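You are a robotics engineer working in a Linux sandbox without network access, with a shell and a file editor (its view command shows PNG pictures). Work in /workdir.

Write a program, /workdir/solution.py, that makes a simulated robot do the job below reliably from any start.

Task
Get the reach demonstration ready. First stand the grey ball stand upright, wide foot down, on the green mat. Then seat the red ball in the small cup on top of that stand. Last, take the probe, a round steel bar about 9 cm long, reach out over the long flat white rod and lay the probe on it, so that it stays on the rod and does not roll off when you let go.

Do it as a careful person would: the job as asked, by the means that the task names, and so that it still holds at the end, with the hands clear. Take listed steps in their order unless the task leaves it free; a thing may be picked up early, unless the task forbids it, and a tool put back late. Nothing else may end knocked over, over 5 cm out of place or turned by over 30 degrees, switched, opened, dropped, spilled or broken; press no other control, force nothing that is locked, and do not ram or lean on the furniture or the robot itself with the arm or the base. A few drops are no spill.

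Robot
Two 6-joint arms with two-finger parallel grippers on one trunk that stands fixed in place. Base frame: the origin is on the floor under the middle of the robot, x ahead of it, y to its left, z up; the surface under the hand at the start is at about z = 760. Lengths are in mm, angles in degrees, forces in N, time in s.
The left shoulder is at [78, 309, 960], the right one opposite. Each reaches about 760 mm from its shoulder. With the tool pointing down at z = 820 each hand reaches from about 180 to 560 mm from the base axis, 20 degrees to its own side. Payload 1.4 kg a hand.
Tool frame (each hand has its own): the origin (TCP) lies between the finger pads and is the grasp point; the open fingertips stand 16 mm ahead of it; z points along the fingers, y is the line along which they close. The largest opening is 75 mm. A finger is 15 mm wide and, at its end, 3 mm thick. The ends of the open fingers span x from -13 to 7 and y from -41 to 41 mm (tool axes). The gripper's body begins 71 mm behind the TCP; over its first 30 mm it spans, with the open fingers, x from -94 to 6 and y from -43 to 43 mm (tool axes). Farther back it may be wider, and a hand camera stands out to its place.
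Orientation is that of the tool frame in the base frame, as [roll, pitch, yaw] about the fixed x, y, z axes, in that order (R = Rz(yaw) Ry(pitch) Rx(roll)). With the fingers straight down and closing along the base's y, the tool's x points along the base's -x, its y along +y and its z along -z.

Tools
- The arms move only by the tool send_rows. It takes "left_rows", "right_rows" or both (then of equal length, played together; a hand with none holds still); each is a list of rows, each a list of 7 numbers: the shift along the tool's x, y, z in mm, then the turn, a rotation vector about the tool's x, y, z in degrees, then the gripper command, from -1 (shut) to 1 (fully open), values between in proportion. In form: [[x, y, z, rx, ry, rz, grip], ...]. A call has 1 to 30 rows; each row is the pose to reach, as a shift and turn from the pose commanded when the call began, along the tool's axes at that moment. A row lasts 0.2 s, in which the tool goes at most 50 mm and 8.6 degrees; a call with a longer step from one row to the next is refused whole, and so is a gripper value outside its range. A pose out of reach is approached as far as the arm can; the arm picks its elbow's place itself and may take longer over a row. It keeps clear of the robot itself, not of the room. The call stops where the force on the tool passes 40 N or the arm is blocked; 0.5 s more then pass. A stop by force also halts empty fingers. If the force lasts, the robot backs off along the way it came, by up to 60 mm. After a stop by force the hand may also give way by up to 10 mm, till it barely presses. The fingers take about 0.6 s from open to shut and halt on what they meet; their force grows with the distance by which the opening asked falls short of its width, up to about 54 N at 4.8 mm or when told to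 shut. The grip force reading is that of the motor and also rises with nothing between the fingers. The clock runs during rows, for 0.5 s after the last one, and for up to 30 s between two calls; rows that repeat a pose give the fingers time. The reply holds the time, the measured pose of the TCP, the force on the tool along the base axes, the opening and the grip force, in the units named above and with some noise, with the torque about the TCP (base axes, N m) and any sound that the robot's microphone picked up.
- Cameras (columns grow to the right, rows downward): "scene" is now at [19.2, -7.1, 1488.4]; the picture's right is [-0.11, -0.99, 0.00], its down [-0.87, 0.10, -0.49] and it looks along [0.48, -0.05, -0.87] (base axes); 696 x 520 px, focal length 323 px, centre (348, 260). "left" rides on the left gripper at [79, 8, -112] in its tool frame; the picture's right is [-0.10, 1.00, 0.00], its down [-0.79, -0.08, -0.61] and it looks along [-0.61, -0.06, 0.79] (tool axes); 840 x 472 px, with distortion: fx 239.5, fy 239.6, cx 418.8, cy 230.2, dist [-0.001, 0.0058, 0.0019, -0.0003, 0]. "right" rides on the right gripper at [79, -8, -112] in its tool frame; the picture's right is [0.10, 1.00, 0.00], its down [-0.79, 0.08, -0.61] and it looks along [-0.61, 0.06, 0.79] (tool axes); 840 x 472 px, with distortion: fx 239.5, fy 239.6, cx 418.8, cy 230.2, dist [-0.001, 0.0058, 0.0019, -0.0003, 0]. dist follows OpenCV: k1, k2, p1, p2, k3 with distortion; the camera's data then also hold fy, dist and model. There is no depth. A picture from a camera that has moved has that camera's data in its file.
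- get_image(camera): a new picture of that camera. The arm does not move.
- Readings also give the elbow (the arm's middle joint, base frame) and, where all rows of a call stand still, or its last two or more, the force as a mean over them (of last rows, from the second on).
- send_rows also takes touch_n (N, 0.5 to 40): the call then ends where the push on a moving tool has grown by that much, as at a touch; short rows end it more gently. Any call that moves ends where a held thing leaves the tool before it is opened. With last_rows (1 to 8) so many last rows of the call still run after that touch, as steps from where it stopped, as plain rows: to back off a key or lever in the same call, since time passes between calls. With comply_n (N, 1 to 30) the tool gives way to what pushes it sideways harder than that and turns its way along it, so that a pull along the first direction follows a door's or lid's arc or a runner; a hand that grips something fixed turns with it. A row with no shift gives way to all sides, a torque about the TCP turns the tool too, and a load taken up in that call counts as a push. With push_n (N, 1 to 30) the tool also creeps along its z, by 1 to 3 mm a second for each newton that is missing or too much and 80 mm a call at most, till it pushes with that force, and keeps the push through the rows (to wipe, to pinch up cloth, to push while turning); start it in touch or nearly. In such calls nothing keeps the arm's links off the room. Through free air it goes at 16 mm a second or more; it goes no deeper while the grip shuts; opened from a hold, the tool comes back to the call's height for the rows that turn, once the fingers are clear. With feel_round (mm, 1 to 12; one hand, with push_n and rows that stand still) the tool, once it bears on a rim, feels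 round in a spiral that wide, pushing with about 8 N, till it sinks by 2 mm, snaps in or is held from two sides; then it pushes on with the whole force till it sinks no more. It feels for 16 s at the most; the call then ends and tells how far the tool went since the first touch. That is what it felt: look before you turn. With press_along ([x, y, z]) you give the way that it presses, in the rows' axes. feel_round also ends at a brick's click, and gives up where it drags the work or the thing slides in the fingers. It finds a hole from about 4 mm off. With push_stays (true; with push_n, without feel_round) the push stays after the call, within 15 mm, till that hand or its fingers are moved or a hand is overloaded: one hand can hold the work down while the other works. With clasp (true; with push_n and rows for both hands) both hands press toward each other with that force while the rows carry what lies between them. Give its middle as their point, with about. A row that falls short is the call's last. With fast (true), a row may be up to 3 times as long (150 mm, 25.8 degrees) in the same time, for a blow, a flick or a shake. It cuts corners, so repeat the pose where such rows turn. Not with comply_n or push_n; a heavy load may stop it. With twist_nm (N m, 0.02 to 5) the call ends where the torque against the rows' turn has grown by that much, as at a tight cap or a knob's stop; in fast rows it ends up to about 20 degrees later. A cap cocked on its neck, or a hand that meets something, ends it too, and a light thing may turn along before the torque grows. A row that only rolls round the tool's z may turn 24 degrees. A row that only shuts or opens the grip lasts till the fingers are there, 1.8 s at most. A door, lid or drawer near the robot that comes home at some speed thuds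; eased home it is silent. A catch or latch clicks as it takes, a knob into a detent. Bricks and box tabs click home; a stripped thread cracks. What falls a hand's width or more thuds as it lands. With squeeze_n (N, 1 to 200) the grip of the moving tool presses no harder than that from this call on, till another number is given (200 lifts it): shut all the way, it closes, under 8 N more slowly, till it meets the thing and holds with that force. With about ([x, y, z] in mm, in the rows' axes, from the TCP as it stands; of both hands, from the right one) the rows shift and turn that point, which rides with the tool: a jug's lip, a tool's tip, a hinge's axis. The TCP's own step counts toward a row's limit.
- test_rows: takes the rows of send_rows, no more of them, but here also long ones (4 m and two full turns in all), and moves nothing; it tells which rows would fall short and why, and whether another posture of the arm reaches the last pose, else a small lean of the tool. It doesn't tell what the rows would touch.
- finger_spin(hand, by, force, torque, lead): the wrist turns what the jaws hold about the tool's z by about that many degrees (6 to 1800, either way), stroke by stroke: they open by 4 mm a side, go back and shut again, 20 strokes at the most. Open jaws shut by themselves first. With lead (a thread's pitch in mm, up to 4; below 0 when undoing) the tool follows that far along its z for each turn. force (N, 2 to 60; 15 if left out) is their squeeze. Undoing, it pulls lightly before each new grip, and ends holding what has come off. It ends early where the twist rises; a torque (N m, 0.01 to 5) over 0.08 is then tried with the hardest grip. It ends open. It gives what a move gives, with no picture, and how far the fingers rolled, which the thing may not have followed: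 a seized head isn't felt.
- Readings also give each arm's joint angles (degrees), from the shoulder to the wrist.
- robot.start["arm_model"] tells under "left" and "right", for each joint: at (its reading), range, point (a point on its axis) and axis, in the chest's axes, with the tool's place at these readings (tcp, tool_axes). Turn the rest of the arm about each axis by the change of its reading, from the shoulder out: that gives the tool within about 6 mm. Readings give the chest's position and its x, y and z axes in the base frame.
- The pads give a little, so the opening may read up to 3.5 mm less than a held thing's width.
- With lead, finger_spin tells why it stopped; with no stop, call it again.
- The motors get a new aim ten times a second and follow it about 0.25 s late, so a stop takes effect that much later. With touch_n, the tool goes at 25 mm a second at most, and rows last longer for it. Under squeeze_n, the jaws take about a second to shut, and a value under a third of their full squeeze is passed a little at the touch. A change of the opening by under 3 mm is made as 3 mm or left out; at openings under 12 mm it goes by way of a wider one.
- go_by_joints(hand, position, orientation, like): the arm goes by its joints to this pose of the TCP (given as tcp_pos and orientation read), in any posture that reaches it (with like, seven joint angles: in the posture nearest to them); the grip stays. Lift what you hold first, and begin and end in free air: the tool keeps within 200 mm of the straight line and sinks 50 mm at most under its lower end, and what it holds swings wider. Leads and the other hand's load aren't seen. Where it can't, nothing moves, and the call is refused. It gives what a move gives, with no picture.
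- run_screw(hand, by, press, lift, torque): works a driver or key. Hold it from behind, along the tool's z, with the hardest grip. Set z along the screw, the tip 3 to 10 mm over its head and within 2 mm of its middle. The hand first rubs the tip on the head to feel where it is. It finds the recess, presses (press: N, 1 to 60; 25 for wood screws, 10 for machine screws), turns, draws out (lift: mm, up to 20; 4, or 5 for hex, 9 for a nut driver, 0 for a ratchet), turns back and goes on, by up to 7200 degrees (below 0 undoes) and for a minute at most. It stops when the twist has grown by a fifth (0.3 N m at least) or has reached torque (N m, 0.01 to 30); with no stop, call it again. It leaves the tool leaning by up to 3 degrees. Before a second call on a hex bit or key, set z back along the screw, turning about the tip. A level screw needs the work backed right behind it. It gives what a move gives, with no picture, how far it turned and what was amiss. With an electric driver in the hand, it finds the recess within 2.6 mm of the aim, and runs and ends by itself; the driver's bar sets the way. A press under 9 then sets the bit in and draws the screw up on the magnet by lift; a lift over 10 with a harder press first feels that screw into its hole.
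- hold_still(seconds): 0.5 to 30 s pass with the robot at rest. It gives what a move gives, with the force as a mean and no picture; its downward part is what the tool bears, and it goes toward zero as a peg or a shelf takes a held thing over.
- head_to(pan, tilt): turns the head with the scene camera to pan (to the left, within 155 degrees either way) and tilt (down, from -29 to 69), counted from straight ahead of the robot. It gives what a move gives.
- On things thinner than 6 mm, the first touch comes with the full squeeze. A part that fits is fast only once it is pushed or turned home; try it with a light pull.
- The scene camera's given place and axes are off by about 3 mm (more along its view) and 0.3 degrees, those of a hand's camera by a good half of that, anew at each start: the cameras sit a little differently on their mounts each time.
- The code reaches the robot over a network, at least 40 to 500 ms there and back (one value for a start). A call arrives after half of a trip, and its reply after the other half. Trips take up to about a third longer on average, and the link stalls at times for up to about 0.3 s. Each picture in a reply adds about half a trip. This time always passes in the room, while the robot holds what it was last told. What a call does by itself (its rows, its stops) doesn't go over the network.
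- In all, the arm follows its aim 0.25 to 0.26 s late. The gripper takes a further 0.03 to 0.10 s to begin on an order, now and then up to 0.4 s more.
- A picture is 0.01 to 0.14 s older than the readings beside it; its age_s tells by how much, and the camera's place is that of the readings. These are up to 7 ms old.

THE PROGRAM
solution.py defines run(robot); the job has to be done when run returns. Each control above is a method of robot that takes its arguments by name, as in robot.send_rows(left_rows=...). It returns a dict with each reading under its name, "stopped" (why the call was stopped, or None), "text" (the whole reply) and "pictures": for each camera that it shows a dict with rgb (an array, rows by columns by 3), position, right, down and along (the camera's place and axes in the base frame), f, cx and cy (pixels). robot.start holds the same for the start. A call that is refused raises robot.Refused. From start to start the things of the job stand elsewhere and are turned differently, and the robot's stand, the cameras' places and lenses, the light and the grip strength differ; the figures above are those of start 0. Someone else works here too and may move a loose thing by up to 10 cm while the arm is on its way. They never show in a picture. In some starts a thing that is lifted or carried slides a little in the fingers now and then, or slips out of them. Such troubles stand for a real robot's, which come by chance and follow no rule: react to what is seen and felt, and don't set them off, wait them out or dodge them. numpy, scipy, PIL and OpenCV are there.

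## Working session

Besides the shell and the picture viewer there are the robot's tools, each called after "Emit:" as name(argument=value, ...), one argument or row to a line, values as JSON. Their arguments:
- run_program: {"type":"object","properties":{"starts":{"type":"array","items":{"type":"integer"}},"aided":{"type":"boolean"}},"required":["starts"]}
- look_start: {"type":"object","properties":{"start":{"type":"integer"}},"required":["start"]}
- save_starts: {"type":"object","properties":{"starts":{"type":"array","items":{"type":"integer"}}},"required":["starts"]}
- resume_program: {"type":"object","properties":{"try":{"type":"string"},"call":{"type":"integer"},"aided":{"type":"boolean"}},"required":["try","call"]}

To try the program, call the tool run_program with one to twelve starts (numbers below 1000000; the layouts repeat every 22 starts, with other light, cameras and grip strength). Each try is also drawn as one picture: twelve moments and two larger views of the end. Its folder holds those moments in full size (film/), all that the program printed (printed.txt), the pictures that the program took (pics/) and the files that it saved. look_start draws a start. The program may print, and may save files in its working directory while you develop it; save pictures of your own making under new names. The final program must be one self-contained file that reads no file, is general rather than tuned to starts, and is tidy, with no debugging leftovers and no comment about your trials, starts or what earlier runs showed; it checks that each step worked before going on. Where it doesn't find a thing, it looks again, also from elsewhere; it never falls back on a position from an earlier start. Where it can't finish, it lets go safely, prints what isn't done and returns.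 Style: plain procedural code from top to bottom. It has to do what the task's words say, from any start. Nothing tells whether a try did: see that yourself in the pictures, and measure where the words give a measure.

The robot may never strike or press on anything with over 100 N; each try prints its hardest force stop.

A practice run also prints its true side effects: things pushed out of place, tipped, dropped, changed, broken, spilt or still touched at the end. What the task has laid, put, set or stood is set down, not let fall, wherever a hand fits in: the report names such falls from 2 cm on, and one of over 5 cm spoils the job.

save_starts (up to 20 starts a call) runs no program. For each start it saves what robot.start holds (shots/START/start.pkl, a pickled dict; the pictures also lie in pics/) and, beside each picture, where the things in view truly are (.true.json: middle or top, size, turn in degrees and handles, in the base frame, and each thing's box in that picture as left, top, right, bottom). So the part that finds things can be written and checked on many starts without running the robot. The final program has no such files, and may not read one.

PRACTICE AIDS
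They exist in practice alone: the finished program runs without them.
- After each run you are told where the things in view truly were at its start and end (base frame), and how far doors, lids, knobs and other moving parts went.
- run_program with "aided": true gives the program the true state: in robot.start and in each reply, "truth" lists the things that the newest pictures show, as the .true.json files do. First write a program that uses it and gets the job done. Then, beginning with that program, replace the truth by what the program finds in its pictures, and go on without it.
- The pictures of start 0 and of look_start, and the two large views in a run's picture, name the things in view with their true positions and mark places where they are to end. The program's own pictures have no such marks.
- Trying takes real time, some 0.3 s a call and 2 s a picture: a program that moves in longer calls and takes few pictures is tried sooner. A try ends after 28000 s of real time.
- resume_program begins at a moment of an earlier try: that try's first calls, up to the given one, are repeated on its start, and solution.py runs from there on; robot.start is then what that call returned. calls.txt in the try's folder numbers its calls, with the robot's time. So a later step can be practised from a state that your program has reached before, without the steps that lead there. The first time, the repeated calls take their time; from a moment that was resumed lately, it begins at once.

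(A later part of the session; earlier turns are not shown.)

View /tmp/a.png

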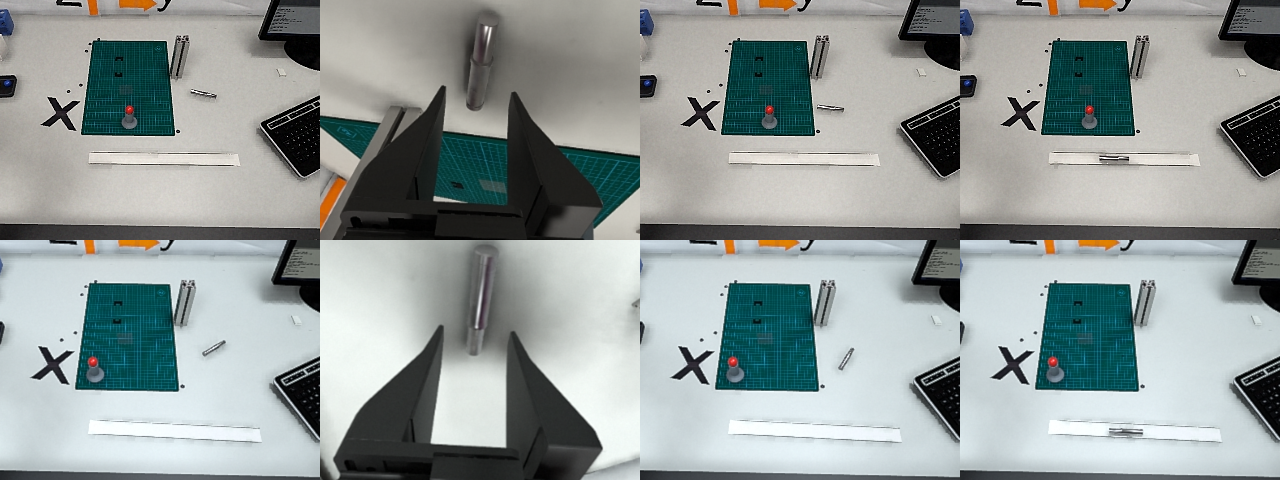

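```bash
cd /workdir && cmp solution.py dev/final_022.py && echo same && python3 -m py_compile solution.py && echo compiles && wc -l solution.py && grep -nE "open\(|truth|pickle|imwrite|\.save\(|np\.load" solution.py; grep -n "^import\|^from\|^def run" solution.py
```

```text
same
compiles
1365 solution.py
10:import cv2
11:import numpy as np
12:from scipy import ndimage
13:from scipy.spatial.transform import Rotation
1330:def run(robot):
```

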